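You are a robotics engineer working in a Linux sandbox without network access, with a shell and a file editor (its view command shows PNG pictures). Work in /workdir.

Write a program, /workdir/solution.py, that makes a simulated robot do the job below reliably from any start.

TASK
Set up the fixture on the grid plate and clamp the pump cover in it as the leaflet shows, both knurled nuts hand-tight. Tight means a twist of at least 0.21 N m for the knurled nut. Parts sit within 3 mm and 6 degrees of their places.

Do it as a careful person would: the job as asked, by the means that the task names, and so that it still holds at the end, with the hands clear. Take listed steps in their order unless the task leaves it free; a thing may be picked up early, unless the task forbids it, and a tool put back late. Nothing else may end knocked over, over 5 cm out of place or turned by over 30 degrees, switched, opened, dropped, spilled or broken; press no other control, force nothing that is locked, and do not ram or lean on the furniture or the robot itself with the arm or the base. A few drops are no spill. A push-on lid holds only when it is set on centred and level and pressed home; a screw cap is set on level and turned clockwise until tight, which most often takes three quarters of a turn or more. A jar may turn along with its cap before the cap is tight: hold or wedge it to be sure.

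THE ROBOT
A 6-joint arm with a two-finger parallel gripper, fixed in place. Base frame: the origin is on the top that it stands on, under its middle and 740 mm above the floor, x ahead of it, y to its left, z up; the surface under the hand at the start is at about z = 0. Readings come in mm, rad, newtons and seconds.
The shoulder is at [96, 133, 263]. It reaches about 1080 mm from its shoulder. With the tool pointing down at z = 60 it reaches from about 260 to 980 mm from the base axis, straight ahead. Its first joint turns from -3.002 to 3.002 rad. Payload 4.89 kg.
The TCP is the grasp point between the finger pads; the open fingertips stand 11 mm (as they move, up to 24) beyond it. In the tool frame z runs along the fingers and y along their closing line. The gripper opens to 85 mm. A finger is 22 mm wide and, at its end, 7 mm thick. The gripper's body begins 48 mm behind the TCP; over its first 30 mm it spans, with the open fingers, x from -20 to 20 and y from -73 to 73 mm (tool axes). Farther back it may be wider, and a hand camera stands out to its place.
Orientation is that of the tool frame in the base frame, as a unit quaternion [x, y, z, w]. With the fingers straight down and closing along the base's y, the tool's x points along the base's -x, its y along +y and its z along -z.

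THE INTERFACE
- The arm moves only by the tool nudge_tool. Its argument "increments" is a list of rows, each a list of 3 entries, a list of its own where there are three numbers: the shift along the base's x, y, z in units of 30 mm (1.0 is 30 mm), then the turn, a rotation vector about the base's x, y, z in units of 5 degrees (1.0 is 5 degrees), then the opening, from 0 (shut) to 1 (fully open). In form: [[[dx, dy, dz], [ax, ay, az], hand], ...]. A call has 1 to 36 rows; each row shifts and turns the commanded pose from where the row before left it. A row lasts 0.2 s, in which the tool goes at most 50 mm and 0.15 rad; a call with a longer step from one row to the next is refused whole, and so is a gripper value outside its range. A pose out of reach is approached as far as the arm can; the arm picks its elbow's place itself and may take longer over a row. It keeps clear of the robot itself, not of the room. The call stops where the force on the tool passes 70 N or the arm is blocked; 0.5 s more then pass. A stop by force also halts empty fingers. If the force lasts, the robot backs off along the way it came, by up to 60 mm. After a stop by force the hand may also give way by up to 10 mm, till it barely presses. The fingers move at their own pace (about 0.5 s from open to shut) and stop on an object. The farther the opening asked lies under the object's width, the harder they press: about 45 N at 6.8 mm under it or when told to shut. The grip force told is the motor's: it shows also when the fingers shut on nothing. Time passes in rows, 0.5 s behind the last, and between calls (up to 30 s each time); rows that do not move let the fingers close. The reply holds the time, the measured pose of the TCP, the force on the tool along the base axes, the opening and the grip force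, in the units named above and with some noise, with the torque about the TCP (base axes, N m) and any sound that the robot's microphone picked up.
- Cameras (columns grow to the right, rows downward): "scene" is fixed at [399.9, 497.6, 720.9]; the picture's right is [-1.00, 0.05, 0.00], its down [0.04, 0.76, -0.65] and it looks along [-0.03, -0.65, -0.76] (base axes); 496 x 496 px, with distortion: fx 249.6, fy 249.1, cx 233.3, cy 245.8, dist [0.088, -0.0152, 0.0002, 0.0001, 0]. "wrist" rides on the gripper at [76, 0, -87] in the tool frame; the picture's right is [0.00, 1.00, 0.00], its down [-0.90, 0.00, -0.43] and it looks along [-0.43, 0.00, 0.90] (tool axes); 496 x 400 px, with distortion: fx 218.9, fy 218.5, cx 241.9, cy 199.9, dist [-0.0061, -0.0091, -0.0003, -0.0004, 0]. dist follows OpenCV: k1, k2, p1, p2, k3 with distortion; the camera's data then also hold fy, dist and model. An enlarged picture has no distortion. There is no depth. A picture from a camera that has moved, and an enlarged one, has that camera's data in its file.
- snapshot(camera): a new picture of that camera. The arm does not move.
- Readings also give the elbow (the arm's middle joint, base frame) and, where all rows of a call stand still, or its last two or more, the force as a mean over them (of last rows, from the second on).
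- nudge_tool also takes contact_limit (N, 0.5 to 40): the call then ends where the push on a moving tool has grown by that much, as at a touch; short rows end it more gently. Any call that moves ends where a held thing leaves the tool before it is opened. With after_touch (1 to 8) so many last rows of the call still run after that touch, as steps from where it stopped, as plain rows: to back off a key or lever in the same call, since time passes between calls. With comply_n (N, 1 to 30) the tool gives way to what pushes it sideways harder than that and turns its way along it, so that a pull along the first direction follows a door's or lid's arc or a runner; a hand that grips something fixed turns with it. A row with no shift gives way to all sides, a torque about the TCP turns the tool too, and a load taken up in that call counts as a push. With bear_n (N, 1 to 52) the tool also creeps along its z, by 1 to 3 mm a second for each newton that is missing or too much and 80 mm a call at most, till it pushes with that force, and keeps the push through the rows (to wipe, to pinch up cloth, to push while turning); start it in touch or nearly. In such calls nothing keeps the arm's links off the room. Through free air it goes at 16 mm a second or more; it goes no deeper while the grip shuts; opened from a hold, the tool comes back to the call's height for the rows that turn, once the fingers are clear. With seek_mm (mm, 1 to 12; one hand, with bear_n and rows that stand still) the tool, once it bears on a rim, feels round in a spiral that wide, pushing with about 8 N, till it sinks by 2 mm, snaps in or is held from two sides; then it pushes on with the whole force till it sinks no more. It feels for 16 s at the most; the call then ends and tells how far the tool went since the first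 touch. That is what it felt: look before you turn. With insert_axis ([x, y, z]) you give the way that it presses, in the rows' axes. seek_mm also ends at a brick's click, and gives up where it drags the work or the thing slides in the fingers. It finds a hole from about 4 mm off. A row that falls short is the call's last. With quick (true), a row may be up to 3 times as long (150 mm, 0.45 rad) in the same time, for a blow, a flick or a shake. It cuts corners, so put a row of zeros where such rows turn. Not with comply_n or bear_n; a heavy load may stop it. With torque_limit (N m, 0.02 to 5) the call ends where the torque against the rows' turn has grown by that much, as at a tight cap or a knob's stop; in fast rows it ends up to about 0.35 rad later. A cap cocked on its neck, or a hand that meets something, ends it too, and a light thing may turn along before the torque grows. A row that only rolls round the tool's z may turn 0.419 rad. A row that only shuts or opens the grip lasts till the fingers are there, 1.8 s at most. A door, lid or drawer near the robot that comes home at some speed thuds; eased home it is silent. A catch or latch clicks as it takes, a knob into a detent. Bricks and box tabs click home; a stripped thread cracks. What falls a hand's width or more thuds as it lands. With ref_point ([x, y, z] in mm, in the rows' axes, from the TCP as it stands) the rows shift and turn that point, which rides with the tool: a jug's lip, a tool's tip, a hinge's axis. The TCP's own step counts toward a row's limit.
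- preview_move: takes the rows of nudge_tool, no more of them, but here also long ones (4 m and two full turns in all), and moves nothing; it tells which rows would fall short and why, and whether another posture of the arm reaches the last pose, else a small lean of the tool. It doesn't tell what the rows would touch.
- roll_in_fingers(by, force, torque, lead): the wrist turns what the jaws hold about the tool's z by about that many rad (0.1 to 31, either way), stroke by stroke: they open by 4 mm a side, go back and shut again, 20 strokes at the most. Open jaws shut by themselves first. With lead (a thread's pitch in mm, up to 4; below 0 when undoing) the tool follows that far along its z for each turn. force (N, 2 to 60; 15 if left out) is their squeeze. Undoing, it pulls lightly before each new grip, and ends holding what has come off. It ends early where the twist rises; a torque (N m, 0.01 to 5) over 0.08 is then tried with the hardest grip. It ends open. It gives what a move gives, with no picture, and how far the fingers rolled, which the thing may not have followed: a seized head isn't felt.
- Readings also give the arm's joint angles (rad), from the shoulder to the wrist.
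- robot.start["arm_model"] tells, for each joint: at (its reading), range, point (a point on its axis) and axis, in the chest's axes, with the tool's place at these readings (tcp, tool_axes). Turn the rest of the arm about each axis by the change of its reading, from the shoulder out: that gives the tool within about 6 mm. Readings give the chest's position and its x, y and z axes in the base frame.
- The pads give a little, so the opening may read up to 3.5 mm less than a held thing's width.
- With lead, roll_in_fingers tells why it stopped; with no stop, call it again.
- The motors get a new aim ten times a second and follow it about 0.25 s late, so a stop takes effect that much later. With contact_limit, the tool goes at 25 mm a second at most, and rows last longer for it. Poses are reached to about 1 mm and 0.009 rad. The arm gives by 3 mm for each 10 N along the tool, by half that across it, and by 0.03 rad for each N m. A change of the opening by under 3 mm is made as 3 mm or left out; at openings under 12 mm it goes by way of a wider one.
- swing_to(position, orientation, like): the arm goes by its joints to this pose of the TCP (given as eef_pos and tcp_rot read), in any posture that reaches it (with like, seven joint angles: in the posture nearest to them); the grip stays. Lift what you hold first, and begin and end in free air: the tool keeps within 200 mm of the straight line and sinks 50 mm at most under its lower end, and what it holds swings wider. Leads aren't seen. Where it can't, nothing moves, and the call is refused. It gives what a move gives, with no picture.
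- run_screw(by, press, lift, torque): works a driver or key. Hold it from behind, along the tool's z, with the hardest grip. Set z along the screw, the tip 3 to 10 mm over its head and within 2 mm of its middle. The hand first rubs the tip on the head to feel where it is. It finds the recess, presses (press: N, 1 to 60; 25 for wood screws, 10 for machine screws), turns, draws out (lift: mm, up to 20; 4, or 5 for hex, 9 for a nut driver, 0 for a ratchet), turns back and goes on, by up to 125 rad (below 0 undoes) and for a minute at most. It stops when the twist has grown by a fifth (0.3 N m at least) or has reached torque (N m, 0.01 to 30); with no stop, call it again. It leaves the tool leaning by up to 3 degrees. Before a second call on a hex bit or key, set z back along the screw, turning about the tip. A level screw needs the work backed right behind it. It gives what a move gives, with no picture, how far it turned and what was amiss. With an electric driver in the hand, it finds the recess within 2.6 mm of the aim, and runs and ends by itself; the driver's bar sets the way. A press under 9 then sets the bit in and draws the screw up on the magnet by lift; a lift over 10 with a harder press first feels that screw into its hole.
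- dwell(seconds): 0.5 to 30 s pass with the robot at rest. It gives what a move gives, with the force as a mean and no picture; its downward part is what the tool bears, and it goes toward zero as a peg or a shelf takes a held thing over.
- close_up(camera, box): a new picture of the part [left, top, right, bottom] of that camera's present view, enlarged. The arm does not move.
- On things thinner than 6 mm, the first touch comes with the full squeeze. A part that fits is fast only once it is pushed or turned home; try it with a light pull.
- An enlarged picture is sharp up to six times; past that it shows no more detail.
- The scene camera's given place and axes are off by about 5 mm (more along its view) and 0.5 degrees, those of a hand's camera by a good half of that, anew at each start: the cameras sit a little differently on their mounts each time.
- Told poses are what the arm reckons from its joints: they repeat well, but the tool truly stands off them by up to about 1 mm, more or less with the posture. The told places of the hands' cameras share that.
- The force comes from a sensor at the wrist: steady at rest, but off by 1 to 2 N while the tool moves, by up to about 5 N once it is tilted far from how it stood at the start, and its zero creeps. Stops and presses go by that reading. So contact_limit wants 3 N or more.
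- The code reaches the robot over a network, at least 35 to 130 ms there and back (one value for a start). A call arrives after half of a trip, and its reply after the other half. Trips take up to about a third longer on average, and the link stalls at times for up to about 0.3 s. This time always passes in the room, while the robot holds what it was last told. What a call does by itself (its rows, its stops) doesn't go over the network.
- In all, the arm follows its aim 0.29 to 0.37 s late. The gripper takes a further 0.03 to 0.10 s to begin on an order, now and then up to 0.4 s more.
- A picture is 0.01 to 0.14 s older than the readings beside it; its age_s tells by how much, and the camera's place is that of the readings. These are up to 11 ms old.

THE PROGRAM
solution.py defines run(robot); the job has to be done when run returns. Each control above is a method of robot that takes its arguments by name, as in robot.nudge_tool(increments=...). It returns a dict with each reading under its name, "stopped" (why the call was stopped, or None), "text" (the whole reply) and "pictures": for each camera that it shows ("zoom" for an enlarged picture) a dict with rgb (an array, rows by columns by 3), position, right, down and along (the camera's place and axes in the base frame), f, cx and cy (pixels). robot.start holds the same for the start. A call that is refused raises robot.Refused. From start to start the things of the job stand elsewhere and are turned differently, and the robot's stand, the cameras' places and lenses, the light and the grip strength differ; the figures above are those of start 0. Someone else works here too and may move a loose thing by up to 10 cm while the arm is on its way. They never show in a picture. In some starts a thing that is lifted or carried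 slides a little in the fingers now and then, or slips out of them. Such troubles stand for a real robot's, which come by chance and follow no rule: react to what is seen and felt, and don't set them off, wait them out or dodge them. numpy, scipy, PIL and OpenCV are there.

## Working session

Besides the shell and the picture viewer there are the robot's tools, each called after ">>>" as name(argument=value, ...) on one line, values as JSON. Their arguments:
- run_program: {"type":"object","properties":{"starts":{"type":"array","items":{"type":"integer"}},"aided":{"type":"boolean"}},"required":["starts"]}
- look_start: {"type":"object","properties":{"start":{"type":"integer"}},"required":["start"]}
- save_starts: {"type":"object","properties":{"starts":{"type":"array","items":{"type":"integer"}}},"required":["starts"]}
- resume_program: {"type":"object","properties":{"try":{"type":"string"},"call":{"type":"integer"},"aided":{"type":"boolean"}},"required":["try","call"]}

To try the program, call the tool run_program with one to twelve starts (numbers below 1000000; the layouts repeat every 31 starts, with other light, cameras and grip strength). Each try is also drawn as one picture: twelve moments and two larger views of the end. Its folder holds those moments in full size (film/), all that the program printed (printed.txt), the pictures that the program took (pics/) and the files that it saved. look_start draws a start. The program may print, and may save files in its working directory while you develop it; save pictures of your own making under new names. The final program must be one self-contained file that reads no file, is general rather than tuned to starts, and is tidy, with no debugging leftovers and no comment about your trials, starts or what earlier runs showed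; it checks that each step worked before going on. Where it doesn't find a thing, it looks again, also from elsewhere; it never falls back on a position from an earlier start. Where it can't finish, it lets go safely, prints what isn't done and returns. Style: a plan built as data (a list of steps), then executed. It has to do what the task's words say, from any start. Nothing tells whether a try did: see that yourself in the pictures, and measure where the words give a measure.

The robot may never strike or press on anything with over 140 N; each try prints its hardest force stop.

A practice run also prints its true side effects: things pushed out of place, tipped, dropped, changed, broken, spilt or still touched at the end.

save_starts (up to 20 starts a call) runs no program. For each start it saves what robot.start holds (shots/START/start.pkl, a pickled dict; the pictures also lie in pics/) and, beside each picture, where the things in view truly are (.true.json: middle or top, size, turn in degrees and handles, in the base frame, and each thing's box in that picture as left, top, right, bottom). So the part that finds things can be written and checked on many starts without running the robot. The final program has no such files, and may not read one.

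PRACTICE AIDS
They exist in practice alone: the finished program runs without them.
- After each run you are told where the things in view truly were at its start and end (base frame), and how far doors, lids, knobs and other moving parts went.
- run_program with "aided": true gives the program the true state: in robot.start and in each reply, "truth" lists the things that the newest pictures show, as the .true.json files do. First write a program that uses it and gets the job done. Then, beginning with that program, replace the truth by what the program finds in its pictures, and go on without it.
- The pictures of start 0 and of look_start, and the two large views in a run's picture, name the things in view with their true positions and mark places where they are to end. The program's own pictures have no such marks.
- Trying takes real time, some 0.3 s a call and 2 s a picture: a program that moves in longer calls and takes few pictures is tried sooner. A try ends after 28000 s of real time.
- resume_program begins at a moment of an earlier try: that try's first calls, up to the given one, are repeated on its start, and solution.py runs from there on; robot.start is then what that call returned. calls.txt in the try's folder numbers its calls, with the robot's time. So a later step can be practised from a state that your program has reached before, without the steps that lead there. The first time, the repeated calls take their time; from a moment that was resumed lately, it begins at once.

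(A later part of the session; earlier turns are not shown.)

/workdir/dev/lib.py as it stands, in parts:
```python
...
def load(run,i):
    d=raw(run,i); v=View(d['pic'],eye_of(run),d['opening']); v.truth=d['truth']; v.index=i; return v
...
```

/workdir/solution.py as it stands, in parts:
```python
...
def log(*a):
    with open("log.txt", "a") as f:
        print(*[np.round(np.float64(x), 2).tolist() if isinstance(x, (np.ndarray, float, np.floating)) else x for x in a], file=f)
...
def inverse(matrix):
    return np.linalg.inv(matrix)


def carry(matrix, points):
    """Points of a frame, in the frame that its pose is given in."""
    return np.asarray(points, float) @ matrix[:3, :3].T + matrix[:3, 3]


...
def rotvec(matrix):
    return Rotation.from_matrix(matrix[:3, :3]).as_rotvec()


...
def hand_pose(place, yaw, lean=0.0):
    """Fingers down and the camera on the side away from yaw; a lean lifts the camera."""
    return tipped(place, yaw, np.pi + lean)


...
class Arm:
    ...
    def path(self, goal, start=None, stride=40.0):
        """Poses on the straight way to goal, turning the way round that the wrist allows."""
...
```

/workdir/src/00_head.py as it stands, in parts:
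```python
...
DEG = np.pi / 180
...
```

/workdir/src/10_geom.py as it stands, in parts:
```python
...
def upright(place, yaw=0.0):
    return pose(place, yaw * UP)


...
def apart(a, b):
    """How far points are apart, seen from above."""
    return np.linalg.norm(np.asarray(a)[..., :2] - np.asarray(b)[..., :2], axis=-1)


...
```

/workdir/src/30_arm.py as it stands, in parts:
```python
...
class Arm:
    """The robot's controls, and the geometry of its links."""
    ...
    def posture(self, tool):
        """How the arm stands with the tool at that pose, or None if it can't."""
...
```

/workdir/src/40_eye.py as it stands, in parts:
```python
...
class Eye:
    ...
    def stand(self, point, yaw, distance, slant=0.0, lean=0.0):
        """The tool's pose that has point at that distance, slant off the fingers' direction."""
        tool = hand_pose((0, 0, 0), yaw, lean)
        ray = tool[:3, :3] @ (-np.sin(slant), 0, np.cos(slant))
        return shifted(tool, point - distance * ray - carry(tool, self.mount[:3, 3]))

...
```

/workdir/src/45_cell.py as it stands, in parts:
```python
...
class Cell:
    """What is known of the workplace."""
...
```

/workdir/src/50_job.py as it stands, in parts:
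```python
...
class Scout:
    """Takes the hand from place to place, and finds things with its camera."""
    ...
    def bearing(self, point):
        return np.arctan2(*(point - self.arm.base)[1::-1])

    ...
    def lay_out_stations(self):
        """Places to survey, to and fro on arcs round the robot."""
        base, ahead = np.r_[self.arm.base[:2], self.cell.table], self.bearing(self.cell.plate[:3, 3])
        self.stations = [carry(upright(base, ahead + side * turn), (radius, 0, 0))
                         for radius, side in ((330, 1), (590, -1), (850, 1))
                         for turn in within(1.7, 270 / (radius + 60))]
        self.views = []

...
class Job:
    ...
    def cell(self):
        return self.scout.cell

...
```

```bash
cd /workdir; cat src/50_job.py
```

```text
# ---------------------------------------------------------------- looking

SEEN = 0.5  # the agreement from which a part counts as seen


class Scout:
    """Takes the hand from place to place, and finds things with its camera."""

    def __init__(self, arm):
        self.arm, self.eye, self.cell = arm, Eye(arm), None
        self.stations, self.views = [], []

    def bearing(self, point):
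        return np.arctan2(*(point - self.arm.base)[1::-1])

    def travel(self, goal, opening, load=None):
        """Up, across and down to goal; by way of the plate if there is no straight way."""
        arm, room = self.arm, Room(self.arm, self.cell)
        try:
            poses = room.way(goal, opening or arm.opening, load)
        except Trouble:
            hub = self.cell.plate[:3, 3] + 220 * UP
            arm.follow(room.way(hand_pose(hub, self.bearing(hub)), arm.opening, load))
            poses = room.way(goal, opening or arm.opening, load)
        if poses[0][2, 3] > arm.at[2, 3] + 1:
            arm.go(poses[0], stride=15 if load else 40)
        arm.follow(poses[1:], opening)
        if poses[-1][2, 3] > goal[2, 3] + 1:
            arm.go(goal, stride=20)

    def view(self, points, margin, yaw, distance, slant):
        """A view of the points from about that side, distance and slant."""
        room, middle = Room(self.arm, self.cell), np.atleast_2d(points).mean(0)
        options = product((0, 0.25, 0.6), within(165, 15) * DEG, within(40, 10) * DEG)
        for farther, turn, lean in sorted(options, key=lambda o: np.abs(o) @ (2, 1, 2)):
            tool = self.eye.stand(middle, yaw + turn, distance * (1 + farther), slant * DEG, lean)
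            if room.gap(tool, FULL_OPENING, under=20) > 20 and abs(self.arm.posture(tool).roll) < 2.7:
                self.travel(tool, FULL_OPENING)
                return self.eye.look(points, margin)
        raise Trouble("there is no place to look from")

    def pair(self, points, margin, distance, slant):
        """Two views of the points from different sides."""
        bearing = self.bearing(np.atleast_2d(points).mean(0))
        side = 1 if wrap(yaw_of(self.arm.at) + np.pi - bearing) > 0 else -1
        return [self.view(points, margin, bearing + turn * DEG, distance, slant)
                for turn in (55 * side, -55 * side)]

    # -- the workplace

    def explore(self):
        """Find the plate, the leaflet and the parts, and fit the camera to the plate."""
        self.cell = cell = Cell(self.find_plate())
        self.lay_out_stations()
        for reach in (500, 800):
            self.survey(reach)
            leaflet, share = Ground(self.views, cell.plate).leaflet()
            if DEBUG: say('leaflet', pp(leaflet), share)
            if share > 0.75:
                break
        else:
            raise Trouble("the leaflet was not found")
        cell.leaflet = carry(leaflet, LEAFLET)
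        self.measure_plate()
        self.identify(self.views, fallen=False)
        if cell.missing():
            self.survey(800)
            self.identify(self.views, fallen=False)
        cell.ground = Ground(self.views, cell.plate)
        pegs = [PEG.cloud + (*thing.at[:2, 3], cell.table) for thing in cell.things
                if thing.at[2, 3] > cell.table + PEG_SHOULDER / 2]
        cell.furniture = np.concatenate([cell.ground.blocks(cell.things), *pegs])

    def find_plate(self):
        arm, eye = self.arm, self.eye
        arm.go(shifted(arm.at, UP * max(400 - arm.at[2, 3], 1)), FULL_OPENING)
        for bearing in np.radians([-15, -65, 35, -115, 85]):
            arm.go(eye.stand(carry(upright(arm.base * (1, 1, 0), bearing), (440, 0, 0)), bearing, 500))
            plate, share = find_grid(eye.shoot((0, 0), (eye.size[0], CLEAR_ROWS)), PLATE_THICK)
            if share > 0.3:
                arm.go(eye.stand(plate[:3, 3], self.bearing(plate[:3, 3]), 420, 3 * DEG))
                view = eye.look(plate[:3, 3], 200)
                plate, share = find_grid(view, PLATE_THICK)
                if DEBUG: say('grid', share, pp(plate))
                if share > 0.6:
                    eye.take_table_colour(view, plate)
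                    return plate
        raise Trouble("the grid plate was not found")

    def lay_out_stations(self):
        """Places to survey, to and fro on arcs round the robot."""
        base, ahead = np.r_[self.arm.base[:2], self.cell.table], self.bearing(self.cell.plate[:3, 3])
        self.stations = [carry(upright(base, ahead + side * turn), (radius, 0, 0))
                         for radius, side in ((330, 1), (590, -1), (850, 1))
                         for turn in within(1.7, 270 / (radius + 60))]
        self.views = []

    def survey(self, reach):
        """Add views of the stations that are left within that reach of the plate."""
        distances = apart(np.reshape(self.stations, (-1, 3)), self.cell.plate[:3, 3])
        for station in [s for s, distance in zip(self.stations, distances) if distance < reach]:
            self.views.append(self.view(station, 195, self.bearing(station), 440, 3))
        self.stations = [s for s, distance in zip(self.stations, distances) if distance >= reach]

    def measure_plate(self):
        """Feel the plate's height, fit it and the camera to views, and find its labelled side."""
        arm, cell, plate = self.arm, self.cell, self.cell.plate
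        ahead = self.bearing(plate[:3, 3])
        views, marks = [], {}
        for yaw in sorted(yaw_of(plate) + np.arange(4) * np.pi / 2, key=lambda y: wrap(y - ahead)):
            views.append(self.view(carry(plate, GRID), 12, yaw, 250, 8))
            side = -round(np.sin(yaw - yaw_of(plate)))
            if side:
                face = lattice([-70, 70], [65 * side, 30 * side], [-20, 0])
                marks[side] = self.view(carry(plate, face), 12, yaw, 290, 34)
        touch = hand_pose(carry(plate, (20, 20, fingertip(0))), ahead)
        self.travel(shifted(touch, 40 * UP), 1)
        arm.go(shifted(touch, 12 * UP), 0)
        if arm.go(shifted(touch, -10 * UP), stride=1.5, contact_limit=5):
            raise Trouble("the plate's top was not felt")
        top = arm.at[2, 3] - fingertip(0)
        arm.go(shifted(touch, 60 * UP))
        plate, share = self.eye.calibrate(views + list(marks.values()), plate, top)
        lettering = {side: view.detail(carry(plate, lattice(within(45, 0.4), [65 * side],
                                                            within(4, 0.4) - 11)).reshape(-1, 21, 3))
                     for side, view in marks.items()}
        if DEBUG: say('calibrated', pp(plate), share, pp(self.eye.correction)); say('label', np.array([lettering[1], lettering[-1]]) * 100)
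        if share < 0.7 or max(lettering.values()) < 2 * min(lettering.values()):
            raise Trouble("the plate's holes or its label could not be made out")
        cell.plate = plate @ upright((0, 0, 0), np.pi * (lettering[1] > lettering[-1]))

    # -- the parts

    def identify(self, views, fallen, spots=None):
        """Take in the missing parts that the views show, at the spots or where their colour is."""
        cell, inspected = self.cell, []
        for _ in range(3):
            sightings = [(*cell.examine(views, name, spot, fallen), name) for name in cell.missing()
                         for spot in (cell.blobs(views, name) if spots is None else spots)]
            sightings = [(score, Thing(name, at)) for score, at, name in sightings if score > SEEN]
            before = len(cell.things)
            for score, thing in sorted(sightings, key=first, reverse=True):
                if (thing.name not in cell.missing() or not cell.is_free(thing) or len(inspected) > 11
                        or any(apart(thing.middle, spot) < 8 for spot in inspected)):
                    continue
                doubtful = fallen or score < 0.75 or any(
                    other.name != thing.name and rival > score - 0.15
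                    and apart(other.middle, thing.middle) < 12 for rival, other in sightings)
                if DEBUG: say('sighting', thing.name, score, thing.middle, tilt_of(thing.at) / DEG, 'doubtful' * doubtful)
                if doubtful:
                    inspected.append(thing.middle)
                    thing = self.inspect(thing, fallen)
                if thing:
                    cell.things.append(thing)
                    if DEBUG: tell(self.eye, thing)
            if len(cell.things) == before:
                break

    def inspect(self, sighted, fallen):
        """The missing part that two close views show where one was sighted, if any."""
        cell, spot = self.cell, sighted.middle
        views = self.pair(spot, 25 + np.ptp(sighted.shape.cloud, axis=0).max() / 2, 200, 22)
        fits = [(*cell.examine(views, name, spot, fallen, 14), name) for name in cell.missing()
                if KINDS[name].colour == sighted.kind.colour]
        if DEBUG: say('  inspect', views[0].index, [(n, round(float(s), 2), round(tilt_of(a) / DEG)) for s, a, n in fits])
        score, at, name = max(fits, key=first)
        return Thing(name, at) if score > SEEN and cell.is_free(Thing(name, at)) else None

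    def search(self, lead):
        """Look for the missing parts round the lead, then on the plate, then everywhere."""
        cell = self.cell
        self.identify(self.pair(np.r_[lead[:2], cell.table], 170, 380, 10), fallen=True)
        if cell.missing():
            views = self.pair(carry(cell.plate, GRID), 45, 300, 12)
            self.identify(views, fallen=True)
            spots = carry(cell.plate, lattice(within(160, 40), within(60, 30), [10]))
            self.identify(views, True, spots)
        if cell.missing():
            self.lay_out_stations()
        for reach in (500, 800):
            if cell.missing():
                self.survey(reach)
                self.identify(self.views, fallen=True)

    def locate(self, thing, views=None, reach=7):
        """How well the thing shows at about its place, and its pose, from where the hand is."""
        views = views or [self.eye.look(thing.cloud, reach + 3)]
        lying = np.sin(tilt_of(thing.at)) > 0.2
        turns = within(8, 4) * DEG if thing.kind.repeat or lying else [0]
        guesses = [turned(thing.at, turn * UP, thing.middle) for turn in turns]
        score, at = seek(views, thing.kind, guesses, lattice(*2 * [within(reach, 0.5)], [0]),
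                         (2, 2, 0.2, 0.003, 0.003, 0.05))
        if DEBUG: say('locate', thing.name, views[0].index, score, at[:3, 3] - thing.at[:3, 3]); tell(self.eye, Thing(thing.name, at))
        return score, at


# ---------------------------------------------------------------- handling

NUT_START = 7.5  # how far over its seat a nut stands before it is turned


class Load(Thing):
    """A part in the fingers; held is its pose in the tool's frame."""

    def __init__(self, thing, view):
        super().__init__(thing.name, thing.at)
        self.held = inverse(view.tool) @ thing.at
        self.score, self.shown = self._fit(view, [self.held], 1)

    def _fit(self, view, guesses, reach):
        axes = view.tool[:3, :3]
        shifts = lattice(within(2 * reach, 0.5), within(1, 0.5), within(reach, 0.5)) @ axes.T
        spread = (2, 0.5, 2, 0.02, 0.06, 0.04 if self.kind.repeat else 0.02)
        score, at = seek([view], self.kind, [view.tool @ held for held in guesses], shifts, spread, axes)
        return score, inverse(view.tool) @ at

    def follow(self, view):
        """Find how the part has slid in the fingers since the last view."""
        score, shown = self._fit(view, [self.shown], 1)
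        grip = (fingertip(self.kind.width) - 6) * UP
        if score < self.score - 0.08 or np.linalg.norm((shown - self.shown)[:3, 3]) > 1:
            guesses = [shifted(turned(self.shown @ upright((0, 0, 0), spin), (0, pitch, 0), grip), sag * UP)
                       for sag in (0, 8, 16) for pitch in within(16, 8) * DEG
                       for spin in (within(12, 4) * DEG if self.kind.repeat else [0])]
            score, shown = max((score, shown), self._fit(view, guesses, 4), key=first)
        if DEBUG: say('in hand', view.index, score, 'was', self.score, carry(shown, self.shape.middle) - carry(self.shown, self.shape.middle), np.degrees(rotvec(shown @ inverse(self.shown))))
        if score < 0.8 * SEEN:
            raise Trouble(f"the {self.name} can't be made out in the fingers")
        self.held, self.shown = shown @ inverse(self.shown) @ self.held, shown
        if DEBUG: tell(view.eye, Thing(self.name, view.tool @ self.held))

    @property
    def is_straight(self):
        return -self.held[2, 2] > np.cos(3 * DEG) and apart(carry(self.held, self.shape.middle), UP) < 2


class Job:
    """Carries out the plan's steps, and keeps track of those that are done."""

    def __init__(self, robot):
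        self.arm = Arm(robot)
        self.scout = Scout(self.arm)
        self.done, self.load, self.lead, self.refused = {}, None, None, []

    @property
    def cell(self):
        return self.scout.cell

    def work(self):
        self.scout.explore()
        self.lead = self.cell.plate[:3, 3]
        for _ in range(ATTEMPTS):
            step = next((step for step in PLAN if step not in self.done), None)
            if self.arm.state["time"] > TIME_ALLOWED or step is None and self.review():
                break
            if step:
                try:
                    self.attempt(step)
                except Trouble as trouble:
                    print(f"{step.kind}: {trouble}")
                    if DEBUG: say('TROUBLE', trouble)
                    self.let_go()
                    self.review()

    def attempt(self, step):
        """Take one part as far towards the step's seat as one grasp can."""
        if DEBUG: say('=====', step.kind, step.seat, self.arm.state['time'])
        if self.cell.missing():
            self.scout.search(self.lead)
        seat = self.seat(step)
        things = sorted((thing for thing in self.cell.things
                         if thing.name == step.kind and thing not in self.done.values()),
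                        key=lambda thing: apart(thing.middle, seat.place))
        if not things:
            raise Trouble("it was not found")
        if step.action == "fit" and self.is_seated(things[0], seat):
            self.done[step] = things[0]
            return
        grasp = self.choose(step, things)
        self.lead = grasp.thing.middle
        if not self.approach(grasp):
            return
        self.grip(grasp)
        if not grasp.goal.is_seat:
            self.set_down([grasp.goal])
            return
        at = self.insert(step, seat)
        if step.action == "screw":
            self.tighten(at)
        thing = self.release(at)
        score, thing.at = self.scout.locate(thing)
        if score < 0.8 * SEEN or not self.is_seated(thing, seat):
            raise Trouble("it is not seen in its seat")
        self.cell.things.append(thing)
        self.done[step], self.refused = thing, []

    # -- choices

    def seat(self, step):
        repeat = KINDS[step.kind].repeat
        yaws = np.arange(0, 2 * np.pi, repeat) if repeat else ROUND
        return Goal(carry(self.cell.plate, step.seat), yaw_of(self.cell.plate) + step.yaw + yaws, 0, True)

    @staticmethod
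    def is_seated(thing, seat, above=2.0):
        """Whether the thing stands on the seat's axis, at most that far above it."""
        askew = np.abs(wrap(seat.yaws - yaw_of(thing.at))).min() * bool(thing.kind.repeat)
        return (apart(thing.at[:3, 3], seat.place) < 2.5 and thing.at[2, 3] < seat.place[2] + above
                and max(tilt_of(thing.at), askew) < 4 * DEG)

    def clearings(self, near, tilts):
        """Goals on free parts of the table; a lying part is to lie across the arm's way."""
        spots = list(self.cell.ground.clearings(self.cell.things, self.arm.base, near))
        for tilt, spot in product(tilts, spots):
            across = self.scout.bearing(spot) + np.pi / 2 + np.add.outer((0, np.pi), within(0.3, 0.3))
            yield Goal(spot, across.ravel() if 45 < tilt < 135 else ROUND, tilt * DEG, False)

    def choose(self, step, things):
        """A grasp that takes one of the things to its seat, or else makes it easier to take."""
        kind, seat = KINDS[step.kind], self.seat(step)
        is_post = step.seat[2] < 0
        rooms = [Room(self.arm, self.cell, thing) for thing in things]
        for thing, room in zip(things, rooms):
            if tilt_of(thing.at) < (135 if is_post else 45) * DEG:
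                grasp = room.grasp(thing, seat, step.action == "screw", self.refused)
                if grasp.hold is not None:
                    return grasp
        for thing, room in zip(things, rooms):
            tilt = tilt_of(thing.at) / DEG
            tilts = [rest for rest in (kind.rests[1:] if is_post else (0, 35, *kind.rests[1:]))
                     if tilt - 135 < rest < tilt + 30]
            for goal in self.clearings(thing.middle, tilts):
                grasp = room.grasp(thing, goal, False, self.refused)
                if grasp.hold is not None:
                    return grasp
        self.refused = []
        self.cell.things.remove(things[0])
        self.lead = things[0].middle
        raise Trouble("there is no way to take hold of it")

    # -- moves

    def backed_off(self, tool, thing):
        """The tool's pose drawn back till the fingertips are clear of the thing."""
        local = carry(inverse(tool), thing.cloud)
        nearest = local[np.abs(local[:, 0]) < 25, 2].min()
        return tool @ pose((nearest - fingertip(thing.kind.width) - 12) * UP)

    def approach(self, grasp):
        """Bring the hand over the thing. Tells whether that stands where it was last seen."""
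        thing = grasp.thing
        if DEBUG: say('grasp', thing.name, grasp.merit, 'lean', np.degrees(np.arccos(-(thing.at @ grasp.hold)[2, 2])), 'tip', carry(grasp.hold, fingertip(thing.kind.width) * UP), 'open', grasp.opening, grasp.goal.place, grasp.goal.tilt / DEG)
        self.refused.append(thing.at @ grasp.hold)
        self.scout.travel(self.backed_off(thing.at @ grasp.hold, thing), grasp.opening)
        self.refused.pop()
        for _ in range(3):
            score, at = self.scout.locate(thing)
            if score < SEEN:
                break
            moved, thing.at = apart(at[:3, 3], thing.at[:3, 3]), at
            if moved < 2:
                return True
            self.arm.go(self.backed_off(at @ grasp.hold, thing))
        self.cell.things.remove(thing)
        return False

    def grip(self, grasp):
        arm, thing = self.arm, grasp.thing
        tool = thing.at @ grasp.hold
        arm.aim(self.backed_off(tool, thing), 1.0)
        self.cell.things.remove(thing)
        if not arm.go(tool, stride=5, contact_limit=6):
            if np.linalg.norm(arm.at[:3, 3] - tool[:3, 3]) > 4:
                self.refused.append(tool)
                raise Trouble("the fingers met something on their way to it")
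            arm.go(shifted(arm.at, UP))
        arm.still(2, 0)
        view = self.scout.eye.look(thing.cloud, 8)
        score, thing.at = self.scout.locate(thing, [view], 4)
        if abs(arm.opening - thing.kind.width + 1) > 3 or score < 0.8 * SEEN:
            raise Trouble("the fingers did not close on it")
        self.load = Load(thing, view)

    def bring(self, goals, height):
        """Carry the load to that height over the first goal that suits it; gives its pose there."""
        arm, load = self.arm, self.load
        for goal in goals:
            at = Room(arm, self.cell).placing(load.kind, load.held, goal, arm.at)[1]
            if at is not None:
                self.scout.travel(shifted(at @ inverse(load.held), height * UP), None, load)
                return at
        raise Trouble("there is no room to put it down as it is held")

    def see_load(self):
        load = self.load
        load.follow(self.scout.eye.look(carry(self.arm.at @ load.held, load.shape.cloud), 12))

    def insert(self, step, seat):
        """Lower the load into its seat, feeling for it if need be; gives its pose there."""
        arm, load, kind = self.arm, self.load, self.load.kind
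        load.at = arm.at @ load.held
        entered = self.is_seated(load, seat, kind.entry)
        at = shifted(load.at, (seat.place - load.at[:3, 3]) * UP)
        for _ in range(3):
            if not entered:
                if apart(arm.at[:3, 3], seat.place) > 45 or load.at[2, 3] < seat.place[2] + kind.entry:
                    at = self.bring([seat], kind.entry + 10)
                self.see_load()
                if step.action == "screw" and not load.is_straight:
                    raise Trouble("it has slid askew in the fingers")
                arm.aim(shifted(at @ inverse(load.held), (kind.entry + 3) * UP), 0.5)
            tool = at @ inverse(load.held)
            tips = carry(inverse(at) @ tool, hand_corners(kind.width)[:16])[:, 2].min()
            end = NUT_START if step.action == "screw" else max(kind.floor - 1.5 - tips, 0)
            if arm.at[2, 3] > tool[2, 3] + end - 1:
                arm.go(shifted(tool, (end - 2 * (end in (0, NUT_START))) * UP), stride=2, contact_limit=8)
            if arm.at[2, 3] > tool[2, 3] + end + 1.5:
                arm.still(2, bear_n=12, seek_mm=4, insert_axis=[0, 0, -1])
            if DEBUG: say('depth', (arm.at - tool)[:3, 3], 'end', end)
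            if arm.at[2, 3] < tool[2, 3] + end + 1.5:
                return at
            entered = False
            arm.go(shifted(arm.at, (tool[2, 3] + kind.entry + 10 - arm.at[2, 3]) * UP), stride=8)
            load.at = arm.at @ load.held
        raise Trouble("it does not go into its seat")

    def tighten(self, at):
        """Run the nut down till the twist asked for is reached."""
        arm, load, self.load = self.arm, self.load, None
        for _ in range(5):
            stopped = arm.call("roll_in_fingers", by=2 if DEBUG and QUICK else 31, force=20, torque=TIGHT,
                               lead=THREAD_PITCH)["stopped"]
            left = (arm.at @ load.held)[2, 3] - at[2, 3]
            if DEBUG: say('left', left)
            if DEBUG and QUICK: at[2, 3] += left; self.load = load; return
            if stopped or left < -3:
                break
        if "torque asked" not in (stopped or "") or left > 2:
            arm.call("roll_in_fingers", by=-2, force=30, lead=-THREAD_PITCH)
            raise Trouble("it did not run down tight")
        self.load = load

    def set_down(self, goals):
        """Put the load on the table."""
        at = self.bring(goals, 20)
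        self.arm.go(shifted(at @ inverse(self.load.held), -8 * UP), stride=2.5, contact_limit=5)
        self.cell.things.append(self.release(self.cell.settled(self.load.kind, at)))

    def release(self, at):
        """Open the fingers and draw them back from the load, which has that pose."""
        thing, self.load, self.lead = Thing(self.load.name, at), None, at[:3, 3]
        self.arm.still(1, thing.kind.width + 8)
        self.arm.go(self.backed_off(self.arm.at, thing), stride=10)
        return thing

    def let_go(self):
        """After a trouble: put down what is still held, and lift the hand clear."""
        arm, load = self.arm, self.load
        self.lead = arm.at[:3, 3]
        if load and arm.opening > 4:
            try:
                self.set_down(self.clearings(self.lead, load.kind.rests))
            except Trouble:
                if self.load and arm.opening > 4:
                    arm.go(shifted(arm.at, (self.cell.table - arm.at[2, 3]) * UP), stride=4, contact_limit=5)
                self.lead = arm.at[:3, 3]
        self.load = None
        if arm.grip < arm.opening or arm.opening < 4:
            arm.still(1, arm.opening + 8)
        if arm.at[2, 3] < 150:
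            arm.go(shifted(arm.at @ pose(-25 * UP), 25 * UP), stride=10)

    def review(self):
        """Check the fitted parts that lie open to view. Tells whether all are in their seats."""
        uncovered = [step for step, thing in self.done.items() if not any(
            other.middle[2] > thing.middle[2] and apart(other.cloud, thing.middle).min() < 8
            for other in self.done.values())]
        bearing = self.scout.bearing(self.cell.plate[:3, 3])
        for turn in (0, 1.2, -1.2):
            if uncovered:
                points = np.concatenate([self.done[step].cloud for step in uncovered])
                box = lattice(*zip(points.min(0), points.max(0)))
                view = self.scout.view(box, 12, bearing + turn, 260, 10)
                for step in uncovered[:]:
                    score, at = self.scout.locate(self.done[step], [view], 4)
                    if score > SEEN and self.is_seated(Thing(step.kind, at), self.seat(step)):
                        uncovered.remove(step)
        for step in uncovered:
            print(f"{step.kind}: it has left its seat")
            self.cell.things.remove(self.done.pop(step))
        return not uncovered


def run(robot):
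    job = Job(robot)
    try:
        job.work()
    except Trouble as trouble:
        print(f"Stopped: {trouble}")
    try:
        if job.cell:
            job.let_go()
    except Trouble as trouble:
        print(f"The hand could not be lifted clear: {trouble}")
    for step in PLAN:
        if step not in job.done:
            print(f"Not done: {step.action} the {step.kind} at {step.seat[:2]}")
    if len(job.done) == len(PLAN):
        print("The fixture is set up and the cover is clamped.")
```

```bash
cd /workdir; python3 -m pyflakes solution.py 2>&1 | head; cat dev/lib.py; cat dev/views.py; cat dev/moved.py; ls runs
```

```text
python3.13: No module named pyflakes
import glob,pickle,os,sys,types
import numpy as np
np.set_printoptions(suppress=True,precision=2,linewidth=170)
exec(''.join(open(f).read() for f in sorted(glob.glob('/workdir/src/[0-9]*.py'))))
def log(*a): print(*[np.round(np.float64(x), 2).tolist() if isinstance(x, (np.ndarray, float, np.floating)) else x for x in a])
say=log
RUNS=['009_start0']+[f'010_start{k}' for k in range(1,8)]
def raw(run,i): return pickle.load(open(f'/workdir/runs/{run}/view{i:03d}.pkl','rb'))
def nviews(run): return len(glob.glob(f'/workdir/runs/{run}/view*.pkl'))
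_eyes={}
def eye_of(run):
    if run not in _eyes:
        d=raw(run,nviews(run)-1); e=Eye.__new__(Eye); e.mount,e.correction=d['mount'],d['corr']; _eyes[run]=e; e.take_table_colour(load(run,1),plate_of(run))
    return _eyes[run]
def load(run,i):
    d=raw(run,i); v=View(d['pic'],eye_of(run),d['opening']); v.truth=d['truth']; v.index=i; return v
def plate_of(run):
    L=open(f'/workdir/runs/{run}/log.txt').read().split('\n')
    p=eval([l for l in L if l.startswith('calibrated')][0].split('calibrated ')[1].split(']')[0]+']')
    T=upright(p[:3],np.radians(p[5]))
    m=[l for l in L if l.startswith('label')]
    if m:
        m=eval(m[0][6:])
        if m[0]>m[1]: T=T@upright((0,0,0),np.pi)
    return T
def survey(run): return [v for v in (load(run,i) for i in range(8,14)) if v.camera[2,3]>400]
def show(ims,nc,sc=1,out='/workdir/dev/m.png'):
    h=max(a.shape[0] for a in ims); w=max(a.shape[1] for a in ims)
    nr=-(-len(ims)//nc); im=np.zeros((nr*h,nc*w,3),np.uint8)
    for i,a in enumerate(ims): im[i//nc*h:i//nc*h+a.shape[0],i%nc*w:i%nc*w+a.shape[1]]=np.clip(a,0,255)
    cv2.imwrite(out,cv2.resize(im[:,:,::-1],None,fx=sc,fy=sc,interpolation=cv2.INTER_CUBIC if sc>1 else cv2.INTER_AREA))
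def draw(im,view,shape,at,col=(255,0,255),sc=1):
    for u,v in view.project(carry(at,view.outline(shape,at)[:,0])): cv2.circle(im,(int((u+.5)*sc),int((v+.5)*sc)),0 if sc<2 else 1,col,-1)
import sys,pickle,cv2,numpy as np
d=sys.argv[1]; nc=int(sys.argv[2]); sc=float(sys.argv[3]); ims=[]
for i in sys.argv[4:]:
    a=pickle.load(open(f'{d}/view{int(i):03d}.pkl','rb'))['pic']['rgb'][:,:,::-1].copy(); cv2.putText(a,i,(5,22),0,.8,(0,255,255),2); ims.append(a)
h=max(a.shape[0] for a in ims); w=max(a.shape[1] for a in ims)
nr=-(-len(ims)//nc); im=np.zeros((nr*h,nc*w,3),np.uint8)
for i,a in enumerate(ims): im[i//nc*h:i//nc*h+a.shape[0],i%nc*w:i%nc*w+a.shape[1]]=a
cv2.imwrite('/workdir/dev/m.png',cv2.resize(im,None,fx=sc,fy=sc,interpolation=cv2.INTER_CUBIC if sc>1 else cv2.INTER_AREA))
exec(open('/workdir/dev/lib.py').read())
for run in sys.argv[1:]:
    known=[]; out=[]
    n=nviews(run); idx=list(range(min(n,140)))+list(range(max(140,n-70),n))
    for i in idx:
        d=raw(run,i); tcp=np.array(d['pic']['position'])
        for t in d['truth'] or []:
            c=np.array(t['centre'])
            if not any(k[0]==t['name'] and np.linalg.norm(k[1]-c)<3 for k in known):
                known.append((t['name'],c))
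                if i>12 and t['foot_top_z'][0]<3: out.append(f"v{i} t={d['time']:.0f} {t['name']} {c} tilt {t['tilt']} camdist {np.linalg.norm((c-tcp)[:2]):.0f}")
    print(run,*out[:14],sep='\n   ')
002_start1
003_start0
004_start0
005_start0
006_start0
007_start0
008_start0
008_start1
009_start0
010_start1
010_start2
010_start3
010_start4
010_start5
010_start6
010_start7
```

>>> run_program(starts=[1], aided=true)

```text
start 1: the program ran to its end; ended at 11 s after 7 calls; force stops 0; side effects: none; picture: runs/011_start1/film.png
truly, at the start (base frame, mm): rest pad middle [552.0, -580.0, 14.0], turned -74.0 degrees; rest pad middle [269.0, -590.0, 14.0], turned -72.0 degrees; locating pin middle [507.0, -615.0, 20.0], turned -93.0 degrees; locating pin middle [384.0, -837.0, 20.0], turned 143.0 degrees; heel post middle [530.0, -744.0, 26.0], turned -99.0 degrees; heel post middle [427.0, -388.0, 26.0], turned -10.0 degrees; datum ball middle [617.0, -525.0, 25.0], turned 42.0 degrees; pump cover middle [285.0, -129.0, 17.0], turned 97.0 degrees; clamp strap middle [635.0, -355.0, 6.0], turned -23.0 degrees; thick washer middle [480.0, -535.0, 17.0], turned 90.0 degrees; clamp strap middle [518.0, -111.0, 6.0], turned -2.0 degrees; thick washer middle [480.0, -485.0, 17.0], turned 90.0 degrees; knurled nut middle [480.0, -414.0, 9.0], turned 9.0 degrees; knurled nut middle [471.0, -284.0, 9.0], turned 42.0 degrees; leaflet middle [95.0, -442.0, 133.0], turned 77.0 degrees
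truly, at the end (base frame, mm): rest pad middle [552.0, -580.0, 14.0], turned -74.0 degrees; rest pad middle [269.0, -590.0, 14.0], turned -72.0 degrees; locating pin middle [507.0, -615.0, 20.0], turned -93.0 degrees; locating pin middle [384.0, -837.0, 20.0], turned 143.0 degrees; heel post middle [530.0, -744.0, 26.0], turned -99.0 degrees; heel post middle [427.0, -388.0, 26.0], turned -10.0 degrees; datum ball middle [617.0, -525.0, 25.0], turned 42.0 degrees; pump cover middle [285.0, -129.0, 17.0], turned 97.0 degrees; clamp strap middle [635.0, -355.0, 6.0], turned -23.0 degrees; thick washer middle [480.0, -535.0, 17.0], turned 90.0 degrees; clamp strap middle [518.0, -111.0, 6.0], turned -2.0 degrees; thick washer middle [480.0, -485.0, 17.0], turned 90.0 degrees; knurled nut middle [480.0, -414.0, 9.0], turned 9.0 degrees; knurled nut middle [471.0, -284.0, 9.0], turned 42.0 degrees; leaflet middle [95.0, -442.0, 133.0], turned 77.0 degrees
Stopped: the arm fell short of its goal
Not done: fit the rest pad at (-40, 40)
Not done: fit the rest pad at (40, -40)
Not done: fit the locating pin at (40, 40)
Not done: fit the locating pin at (-40, -40)
Not done: fit the pump cover at (0, 0)
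Not done: fit the heel post at (-120, 0)
Not done: fit the heel post at (120, 0)
Not done: fit the clamp strap at (-86, 0)
Not done: fit the clamp strap at (86, 0)
Not done: fit the thick washer at (-80, 0)
Not done: fit the thick washer at (80, 0)
Not done: screw the knurled nut at (-80, 0)
Not done: screw the knurled nut at (80, 0)
Not done: fit the datum ball at (120, -40)
```

```bash
cd /workdir; cat runs/011_start1/log.txt; cat runs/011_start1/calls.txt | cut -c1-200; grep -n "def go\|def follow" -A22 old/30_arm.py | head -80
```

```text
      >  1.1 [106.5, -476.8, 400.4] [0.0, 0.1, 0.0] 85.1  
      >  4.9 [559.0, -133.2, 413.3] [-0.5, -0.4, 0.2] 85.1  
      >  7.9 [378.9, -448.9, 355.5] [-0.3, 0.4, 0.2] 85.1  
grid 0.87 [353.44, -398.17, 22.0, 0.0, 0.0, 90.0]
      >  10.3 [87.7, -392.1, 353.1] [0.2, 0.3, -0.2] 85.1  ["out of reach, approached as far as the arm can: row 8 (row 8: the arm would meet the robot's body; short by 11.0 mm and 0.017 rad)"]
      >  11.2 [88.0, -392.3, 353.1] [0.0, 0.2, -0.1] 85.1  ['mean force: [0.12, 0.2, -0.04]']
1 1.1 s nudge_tool
2 4.9 s nudge_tool
3 4.9 s close_up
4 7.9 s nudge_tool
5 8.0 s close_up
6 10.3 s nudge_tool
7 11.2 s nudge_toolgrep: old/30_arm.py: No such file or directory
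```

```bash
cd /workdir; ls old shots; grep -n "def survey" -A28 old/*job*.py | head -60; grep -h "robot's body" runs/*/log.txt runs/*/printed.txt | cut -c1-220 | head
```

```text
old:
50_cell.py
src_a

shots:
0
1
2
3
4
5
6
7
      >  10.3 [87.7, -392.1, 353.1] [0.2, 0.3, -0.2] 85.1  ["out of reach, approached as far as the arm can: row 8 (row 8: the arm would meet the robot's body; short by 11.0 mm and 0.017 rad)"]grep: old/*job*.py: No such file or directory
```

```bash
cd /workdir; ls old/src_a; grep -n "survey" -B1 -A14 old/src_a/*job*.py | head -70
cat > dev/t1.py <<'E'
exec(open('/workdir/dev/lib.py').read())
st=pickle.load(open('/workdir/shots/1/start.pkl','rb'))
class R: start=st; Refused=Exception
arm=Arm(R); sc=Scout(arm)
print(arm.base, arm.offsets, arm.upper, arm.fore, arm.reach, arm.wrist)
print(st['arm_model']['range'])
sc.cell=Cell(upright((353.4,-398.2,22),np.pi/2)); sc.lay_out_stations()
for s in sc.stations:
    if apart(s,sc.cell.plate[:3,3])<500:
        t=sc.eye.stand(s,sc.bearing(s),440,3*DEG); p=arm.posture(t)
        print(s,t[:3,3],None if p is None else (round(p.pan,2),round(p.roll,2)))
E
python3 dev/t1.py
```

```text
00_head.py
05_debug.py
10_geom.py
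20_things.py
30_arm.py
40_eye.py
50_cell.py
[ 60.2    0.12 263.2 ] [  7.05 133.97] 425.05107002361757 391.95836899133053 242.0714000114239 100.05586603603997
[[-2.96706, 2.96706], [-1.65806, 1.95477], [0.0, 0.0], [0.03491, 2.86234], [-1.15192, 4.76475], [-2.96706, 2.96706], [-3.05433, 3.05433]]
[  41.15 -329.33    0.  ] [  38.43 -383.23  352.9 ] (np.float64(-1.98), np.float64(-0.36))
[ 255.83 -265.64    0.  ] [ 288.14 -308.87  352.9 ] (np.float64(-1.29), np.float64(-0.36))
[380.43 -79.58   0.  ] [432.9  -92.23 352.9 ] (np.float64(-0.6), np.float64(-0.36))
[646.92 -62.     0.  ] [700.63 -67.29 352.9 ] (np.float64(-0.31), np.float64(-0.21))
[ 571.96 -293.48    0.  ] [ 618.97 -320.    352.9 ] (np.float64(-0.73), np.float64(-0.21))
[ 409.95 -475.03    0.  ] [ 442.27 -518.26  352.9 ] (np.float64(-1.15), np.float64(-0.21))
[ 188.47 -575.76    0.  ] [ 200.59 -628.36  352.9 ] (np.float64(-1.56), np.float64(-0.21))
[ -54.84 -578.55    0.  ] [ -64.97 -631.57  352.9 ] (np.float64(-1.98), np.float64(-0.21))
[ 341.93 -801.83    0.  ] [ 360.19 -852.62  352.9 ] None
[ 564.08 -684.42    0.  ] [ 596.4  -727.65  352.9 ] None
[ 742.21 -507.19    0.  ] [ 785.75 -539.08  352.9 ] Nonegrep: old/src_a/*job*.py: No such file or directory
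```

```bash
cd /workdir; cp solution.py /tmp/sol_main.py; cat >> solution.py <<'E'

def run(robot):
    arm = Arm(robot)
    first_text = True
    for z in (353, 200, 105, 30):
        for r in (230, 280, 330, 380, 440):
            row = []
            for b in range(-150, 91, 15):
                b = b * DEG
                goal = hand_pose(carry(upright(arm.base * (1, 1, 0), b), (r, 0, z)), b)
                if arm.posture(goal) is None:
                    row.append('x'); continue
                poses = arm.path(goal, stride=400)
                poses = [poses[0], poses[len(poses) // 2], poses[-1]]
                rows = [[((q[:3, 3] - p[:3, 3]) / 30).tolist(), (rotvec(q @ inverse(p)) / (5 * DEG)).tolist(), 1.0] for p, q in zip(poses, poses[1:])]
                try:
                    t = robot.preview_move(increments=rows)
                except robot.Refused as e:
                    row.append('R'); log(e); continue
                log(z, r, round(b / DEG), t['text'])
                row.append('B' if "row 2: the arm would meet" in t['text'] else '?' if 'row 2' in t['text'] else '.')
            print(z, r, ''.join(row))
    print(t.keys())
E
```

```text
(no output)
```

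>>> run_program(starts=[1], aided=true)

```text
start 1: the program ran to its end; ended at 13 s after 272 calls; force stops 0; side effects: none; picture: runs/012_start1/film.png
truly, at the start (base frame, mm): rest pad middle [552.0, -580.0, 14.0], turned -74.0 degrees; rest pad middle [269.0, -590.0, 14.0], turned -72.0 degrees; locating pin middle [507.0, -615.0, 20.0], turned -93.0 degrees; locating pin middle [384.0, -837.0, 20.0], turned 143.0 degrees; heel post middle [530.0, -744.0, 26.0], turned -99.0 degrees; heel post middle [427.0, -388.0, 26.0], turned -10.0 degrees; datum ball middle [617.0, -525.0, 25.0], turned 42.0 degrees; pump cover middle [285.0, -129.0, 17.0], turned 97.0 degrees; clamp strap middle [635.0, -355.0, 6.0], turned -23.0 degrees; thick washer middle [480.0, -535.0, 17.0], turned 90.0 degrees; clamp strap middle [518.0, -111.0, 6.0], turned -2.0 degrees; thick washer middle [480.0, -485.0, 17.0], turned 90.0 degrees; knurled nut middle [480.0, -414.0, 9.0], turned 9.0 degrees; knurled nut middle [471.0, -284.0, 9.0], turned 42.0 degrees; leaflet middle [95.0, -442.0, 133.0], turned 77.0 degrees
truly, at the end (base frame, mm): rest pad middle [552.0, -580.0, 14.0], turned -74.0 degrees; rest pad middle [269.0, -590.0, 14.0], turned -72.0 degrees; locating pin middle [507.0, -615.0, 20.0], turned -93.0 degrees; locating pin middle [384.0, -837.0, 20.0], turned 143.0 degrees; heel post middle [530.0, -744.0, 26.0], turned -99.0 degrees; heel post middle [427.0, -388.0, 26.0], turned -10.0 degrees; datum ball middle [617.0, -525.0, 25.0], turned 42.0 degrees; pump cover middle [285.0, -129.0, 17.0], turned 97.0 degrees; clamp strap middle [635.0, -355.0, 6.0], turned -23.0 degrees; thick washer middle [480.0, -535.0, 17.0], turned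 90.0 degrees; clamp strap middle [518.0, -111.0, 6.0], turned -2.0 degrees; thick washer middle [480.0, -485.0, 17.0], turned 90.0 degrees; knurled nut middle [480.0, -414.0, 9.0], turned 9.0 degrees; knurled nut middle [471.0, -284.0, 9.0], turned 42.0 degrees; leaflet middle [95.0, -442.0, 133.0], turned 77.0 degrees
353 230 .............B?..
353 280 .............B...
353 330 .................
353 380 ....B............
353 440 .................
200 230 .................
200 280 .................
200 330 .................
200 380 ....B............
200 440 ...B.............
105 230 xxxxxxxxxxxxxxxxx
105 280 xxxxxxxxxxxxxxxxx
105 330 ....B............
105 380 ....B............
105 440 ...B.............
30 230 xxxxxxxxxxxxxxxxx
30 280 xxxxxxxxxxxxxxxxx
30 330 ....B......B.....
30 380 ....B.......B....
30 440 ...B.............
dict_keys(['stopped', 'text', 'would fall short', 'truth', 'pictures'])
```

```bash
cd /workdir; cp /tmp/sol_main.py solution.py; grep -v "^ " runs/012_start1/log.txt | grep -i "body" | cut -c1-420 | head -14; head -5 runs/012_start1/log.txt | cut -c1-300
```

```text
353 230 -150 would fall short: row 1, 2 (row 1: the arm would meet the robot's body; short by 162.0 mm and 0.96 rad; no clear posture reaches the last pose from here)
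353 230 -135 would fall short: row 1, 2 (row 1: the arm would meet the robot's body; short by 131.0 mm and 0.803 rad; no clear posture reaches the last pose from here)
353 230 -120 would fall short: row 1, 2 (row 1: the arm would meet the robot's body; short by 101.0 mm and 0.663 rad; no clear posture reaches the last pose from here)
353 230 -105 would fall short: row 1, 2 (row 1: the arm would meet the robot's body; short by 74.0 mm and 0.489 rad; no clear posture reaches the last pose from here; it does with the tool turned by [0.07, 0.244, 0.0] rad about the base axes)
353 230 -90 would fall short: row 1, 2 (row 1: the arm would meet the robot's body; short by 43.0 mm and 0.262 rad; another posture of the arm reaches the last pose)
353 230 45 would fall short: row 2 (row 2: the arm would meet the robot's body; short by 261.0 mm and 0.314 rad; another posture of the arm reaches the last pose)
353 280 -150 would fall short: row 1, 2 (row 1: the arm would meet the robot's body; short by 166.0 mm and 0.977 rad; no clear posture reaches the last pose from here; it does with the tool turned by [0.262, -0.454, 0.0] rad about the base axes)
353 280 -135 would fall short: row 1, 2 (row 1: the arm would meet the robot's body; short by 129.0 mm and 0.803 rad; no clear posture reaches the last pose from here)
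353 280 -120 would fall short: row 1, 2 (row 1: the arm would meet the robot's body; short by 92.0 mm and 0.646 rad; no clear posture reaches the last pose from here)
353 280 -105 would fall short: row 1, 2 (row 1: the arm would meet the robot's body; short by 58.0 mm and 0.454 rad; no clear posture reaches the last pose from here; it does with the tool turned by [-0.244, 0.07, 0.0] rad about the base axes)
353 280 -90 would fall short: row 1, 2 (row 1: the arm would meet the robot's body; short by 24.0 mm and 0.192 rad; no clear posture reaches the last pose from here; it does with the tool turned by [0.0, 0.262, 0.0] rad about the base axes)
353 280 45 would fall short: row 2 (row 2: the arm would meet the robot's body; short by 280.0 mm and 0.314 rad; another posture of the arm reaches the last pose)
353 330 -150 would fall short: row 1, 2 (row 1: the arm would meet the robot's body; short by 172.0 mm and 0.977 rad; no clear posture reaches the last pose from here; it does with the tool turned by [0.122, -0.227, 0.0] rad about the base axes)
353 330 -135 would fall short: row 1, 2 (row 1: the arm would meet the robot's body; short by 127.0 mm and 0.803 rad; no clear posture reaches the last pose from here; it does with the tool turned by [0.367, -0.367, 0.0] rad about the base axes)
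353 230 -150 would fall short: row 1, 2 (row 1: the arm would meet the robot's body; short by 162.0 mm and 0.96 rad; no clear posture reaches the last pose from here)
353 230 -135 would fall short: row 1, 2 (row 1: the arm would meet the robot's body; short by 131.0 mm and 0.803 rad; no clear posture reaches the last pose from here)
353 230 -120 would fall short: row 1, 2 (row 1: the arm would meet the robot's body; short by 101.0 mm and 0.663 rad; no clear posture reaches the last pose from here)
353 230 -105 would fall short: row 1, 2 (row 1: the arm would meet the robot's body; short by 74.0 mm and 0.489 rad; no clear posture reaches the last pose from here; it does with the tool turned by [0.07, 0.244, 0.0] rad about the base axes)
353 230 -90 would fall short: row 1, 2 (row 1: the arm would meet the robot's body; short by 43.0 mm and 0.262 rad; another posture of the arm reaches the last pose)
```

View /workdir/runs/011_start1/film.png

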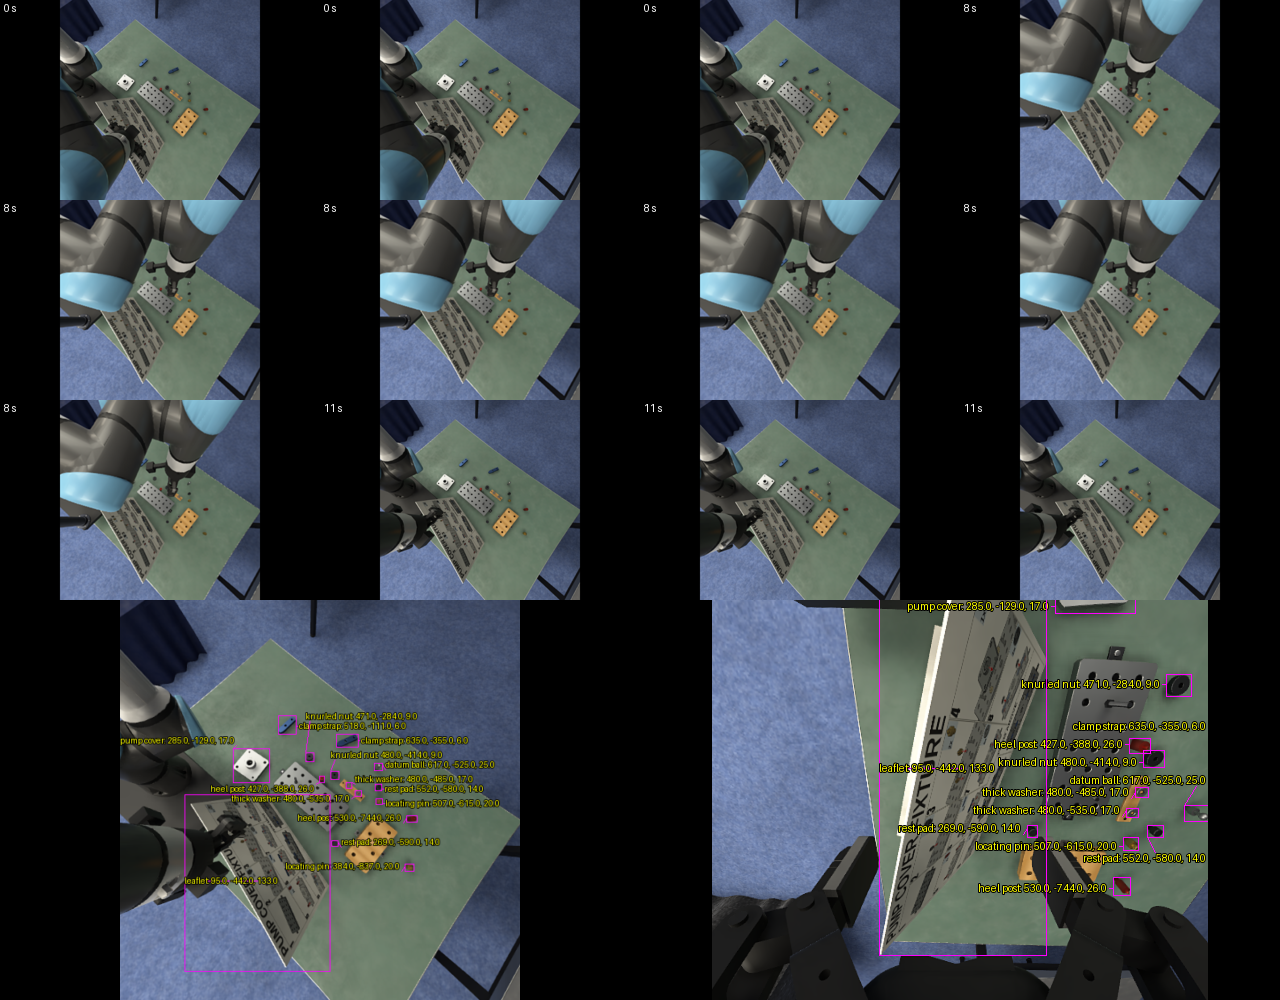

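```bash
cd /workdir; cat > dev/t2.py <<'E'
import pickle,numpy as np,collections
np.set_printoptions(suppress=True,precision=2)
for k in range(8):
    st=pickle.load(open(f'/workdir/shots/{k}/start.pkl','rb')); p=st['pictures']['scene']
    print(k,np.round(p['position']),np.round(p['along'],2),np.round(st['eef_pos']), [np.round(t['centre']) for t in st.get('truth',[]) if 'leaf' in t['name']])
rows=collections.OrderedDict()
for l in open('/workdir/runs/012_start1/log.txt'):
    a=l.split()
    if len(a)>3 and a[0].isdigit(): rows.setdefault((a[0],a[1]),[]).append('.' if 'would fall short' not in l or 'row' not in l else 'N' if 'no clear' in l else 'a' if 'another' in l else '?')
for k,v in rows.items(): print(k,''.join(v))
E
python3 dev/t2.py; grep -v "row" runs/012_start1/log.txt | head -2; grep -h calibrated runs/0{09,10}*/log.txt | cut -c1-60
```

```text
0 [400. 498. 721.] [-0.03 -0.65 -0.76] [592.  -3. 375.] []
1 [ 221. -500.  720.] [ 0.16  0.14 -0.98] [ 106. -477.  347.] []
2 [222. 647. 562.] [ 0.55 -0.76 -0.35] [ 429. -368.  370.] []
3 [ 401. -498.  561.] [ 0.38  0.67 -0.64] [512. 236. 289.] []
4 [401. 647. 722.] [ 0.3  -0.79 -0.54] [ 380. -287.  356.] []
5 [ 52. 649. 721.] [ 0.65 -0.4  -0.65] [590. 116. 283.] []
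6 [401. 647. 561.] [ 0.23 -0.74 -0.64] [493. 177. 369.] []
7 [222. 498. 562.] [ 0.53 -0.68 -0.5 ] [ 454. -398.  322.] []
('353', '230') NNNNa........aaaa
('353', '280') NNNNN........aNNN
('353', '330') NNNNN.........NNN
('353', '380') NNNNN.........aNN
('353', '440') aaNN..........aaa
('200', '230') NNNNa......aaaaNN
('200', '280') NNNNN.......aaaNN
('200', '330') NNNNN........aaaa
('200', '380') NNNNN........aaaa
('200', '440') aaNN.........aaaa
('105', '330') NNNNN.......aaaaa
('105', '380') NNNNN........aaaa
('105', '440') NaNN.........aaaa
('30', '330') NNNNN......aaaaaa
('30', '380') NNNNN.......aaaaa
('30', '440') NNNN.........aaaa
calibrated [564.57, -71.03, 21.36, 0.0, 0.0, 135.03] 0.99 [-
calibrated [349.67, -400.28, 21.86, 0.0, 0.0, 90.0] 0.99 [-0
calibrated [600.81, -176.57, 21.66, 0.0, 0.0, 135.0] 0.99 [-
calibrated [565.54, -142.15, 21.66, 0.0, 0.0, 134.95] 0.99 [
calibrated [598.9, -107.29, 21.36, 0.0, 0.0, 134.88] 0.98 [-
calibrated [601.2, -105.61, 21.76, 0.0, 0.0, 134.98] 0.99 [0
calibrated [601.14, -105.23, 22.06, 0.0, 0.0, 134.94] 0.99 [
calibrated [636.47, -139.56, 20.76, 0.0, 0.0, 134.99] 0.99 [
```

```bash
cd /workdir; grep "^353 440 -\(15\|30\) " runs/012_start1/log.txt;  grep "^30 440 \(45\|-105\) " runs/012_start1/log.txt; cut -d' ' -f4-8 runs/012_start1/log.txt | sort | uniq -c | sort -rn | head -5
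```

```text
353 440 -30 every row is in reach
353 440 -15 every row is in reach
30 440 -105 would fall short: row 2 (row 2: the arm would meet the robot's body; short by 129.0 mm and 0.663 rad; no clear posture reaches the last pose from here; it does with the tool turned by [0.14, 0.506, 0.0] rad about the base axes)
30 440 45 would fall short: row 1, 2 (row 1: the arm would meet the robot's body; short by 130.0 mm and 0.122 rad; another posture of the arm reaches the last pose)
    130 would fall short: row 1,
    128 every row is in reach
     14 would fall short: row 2
```

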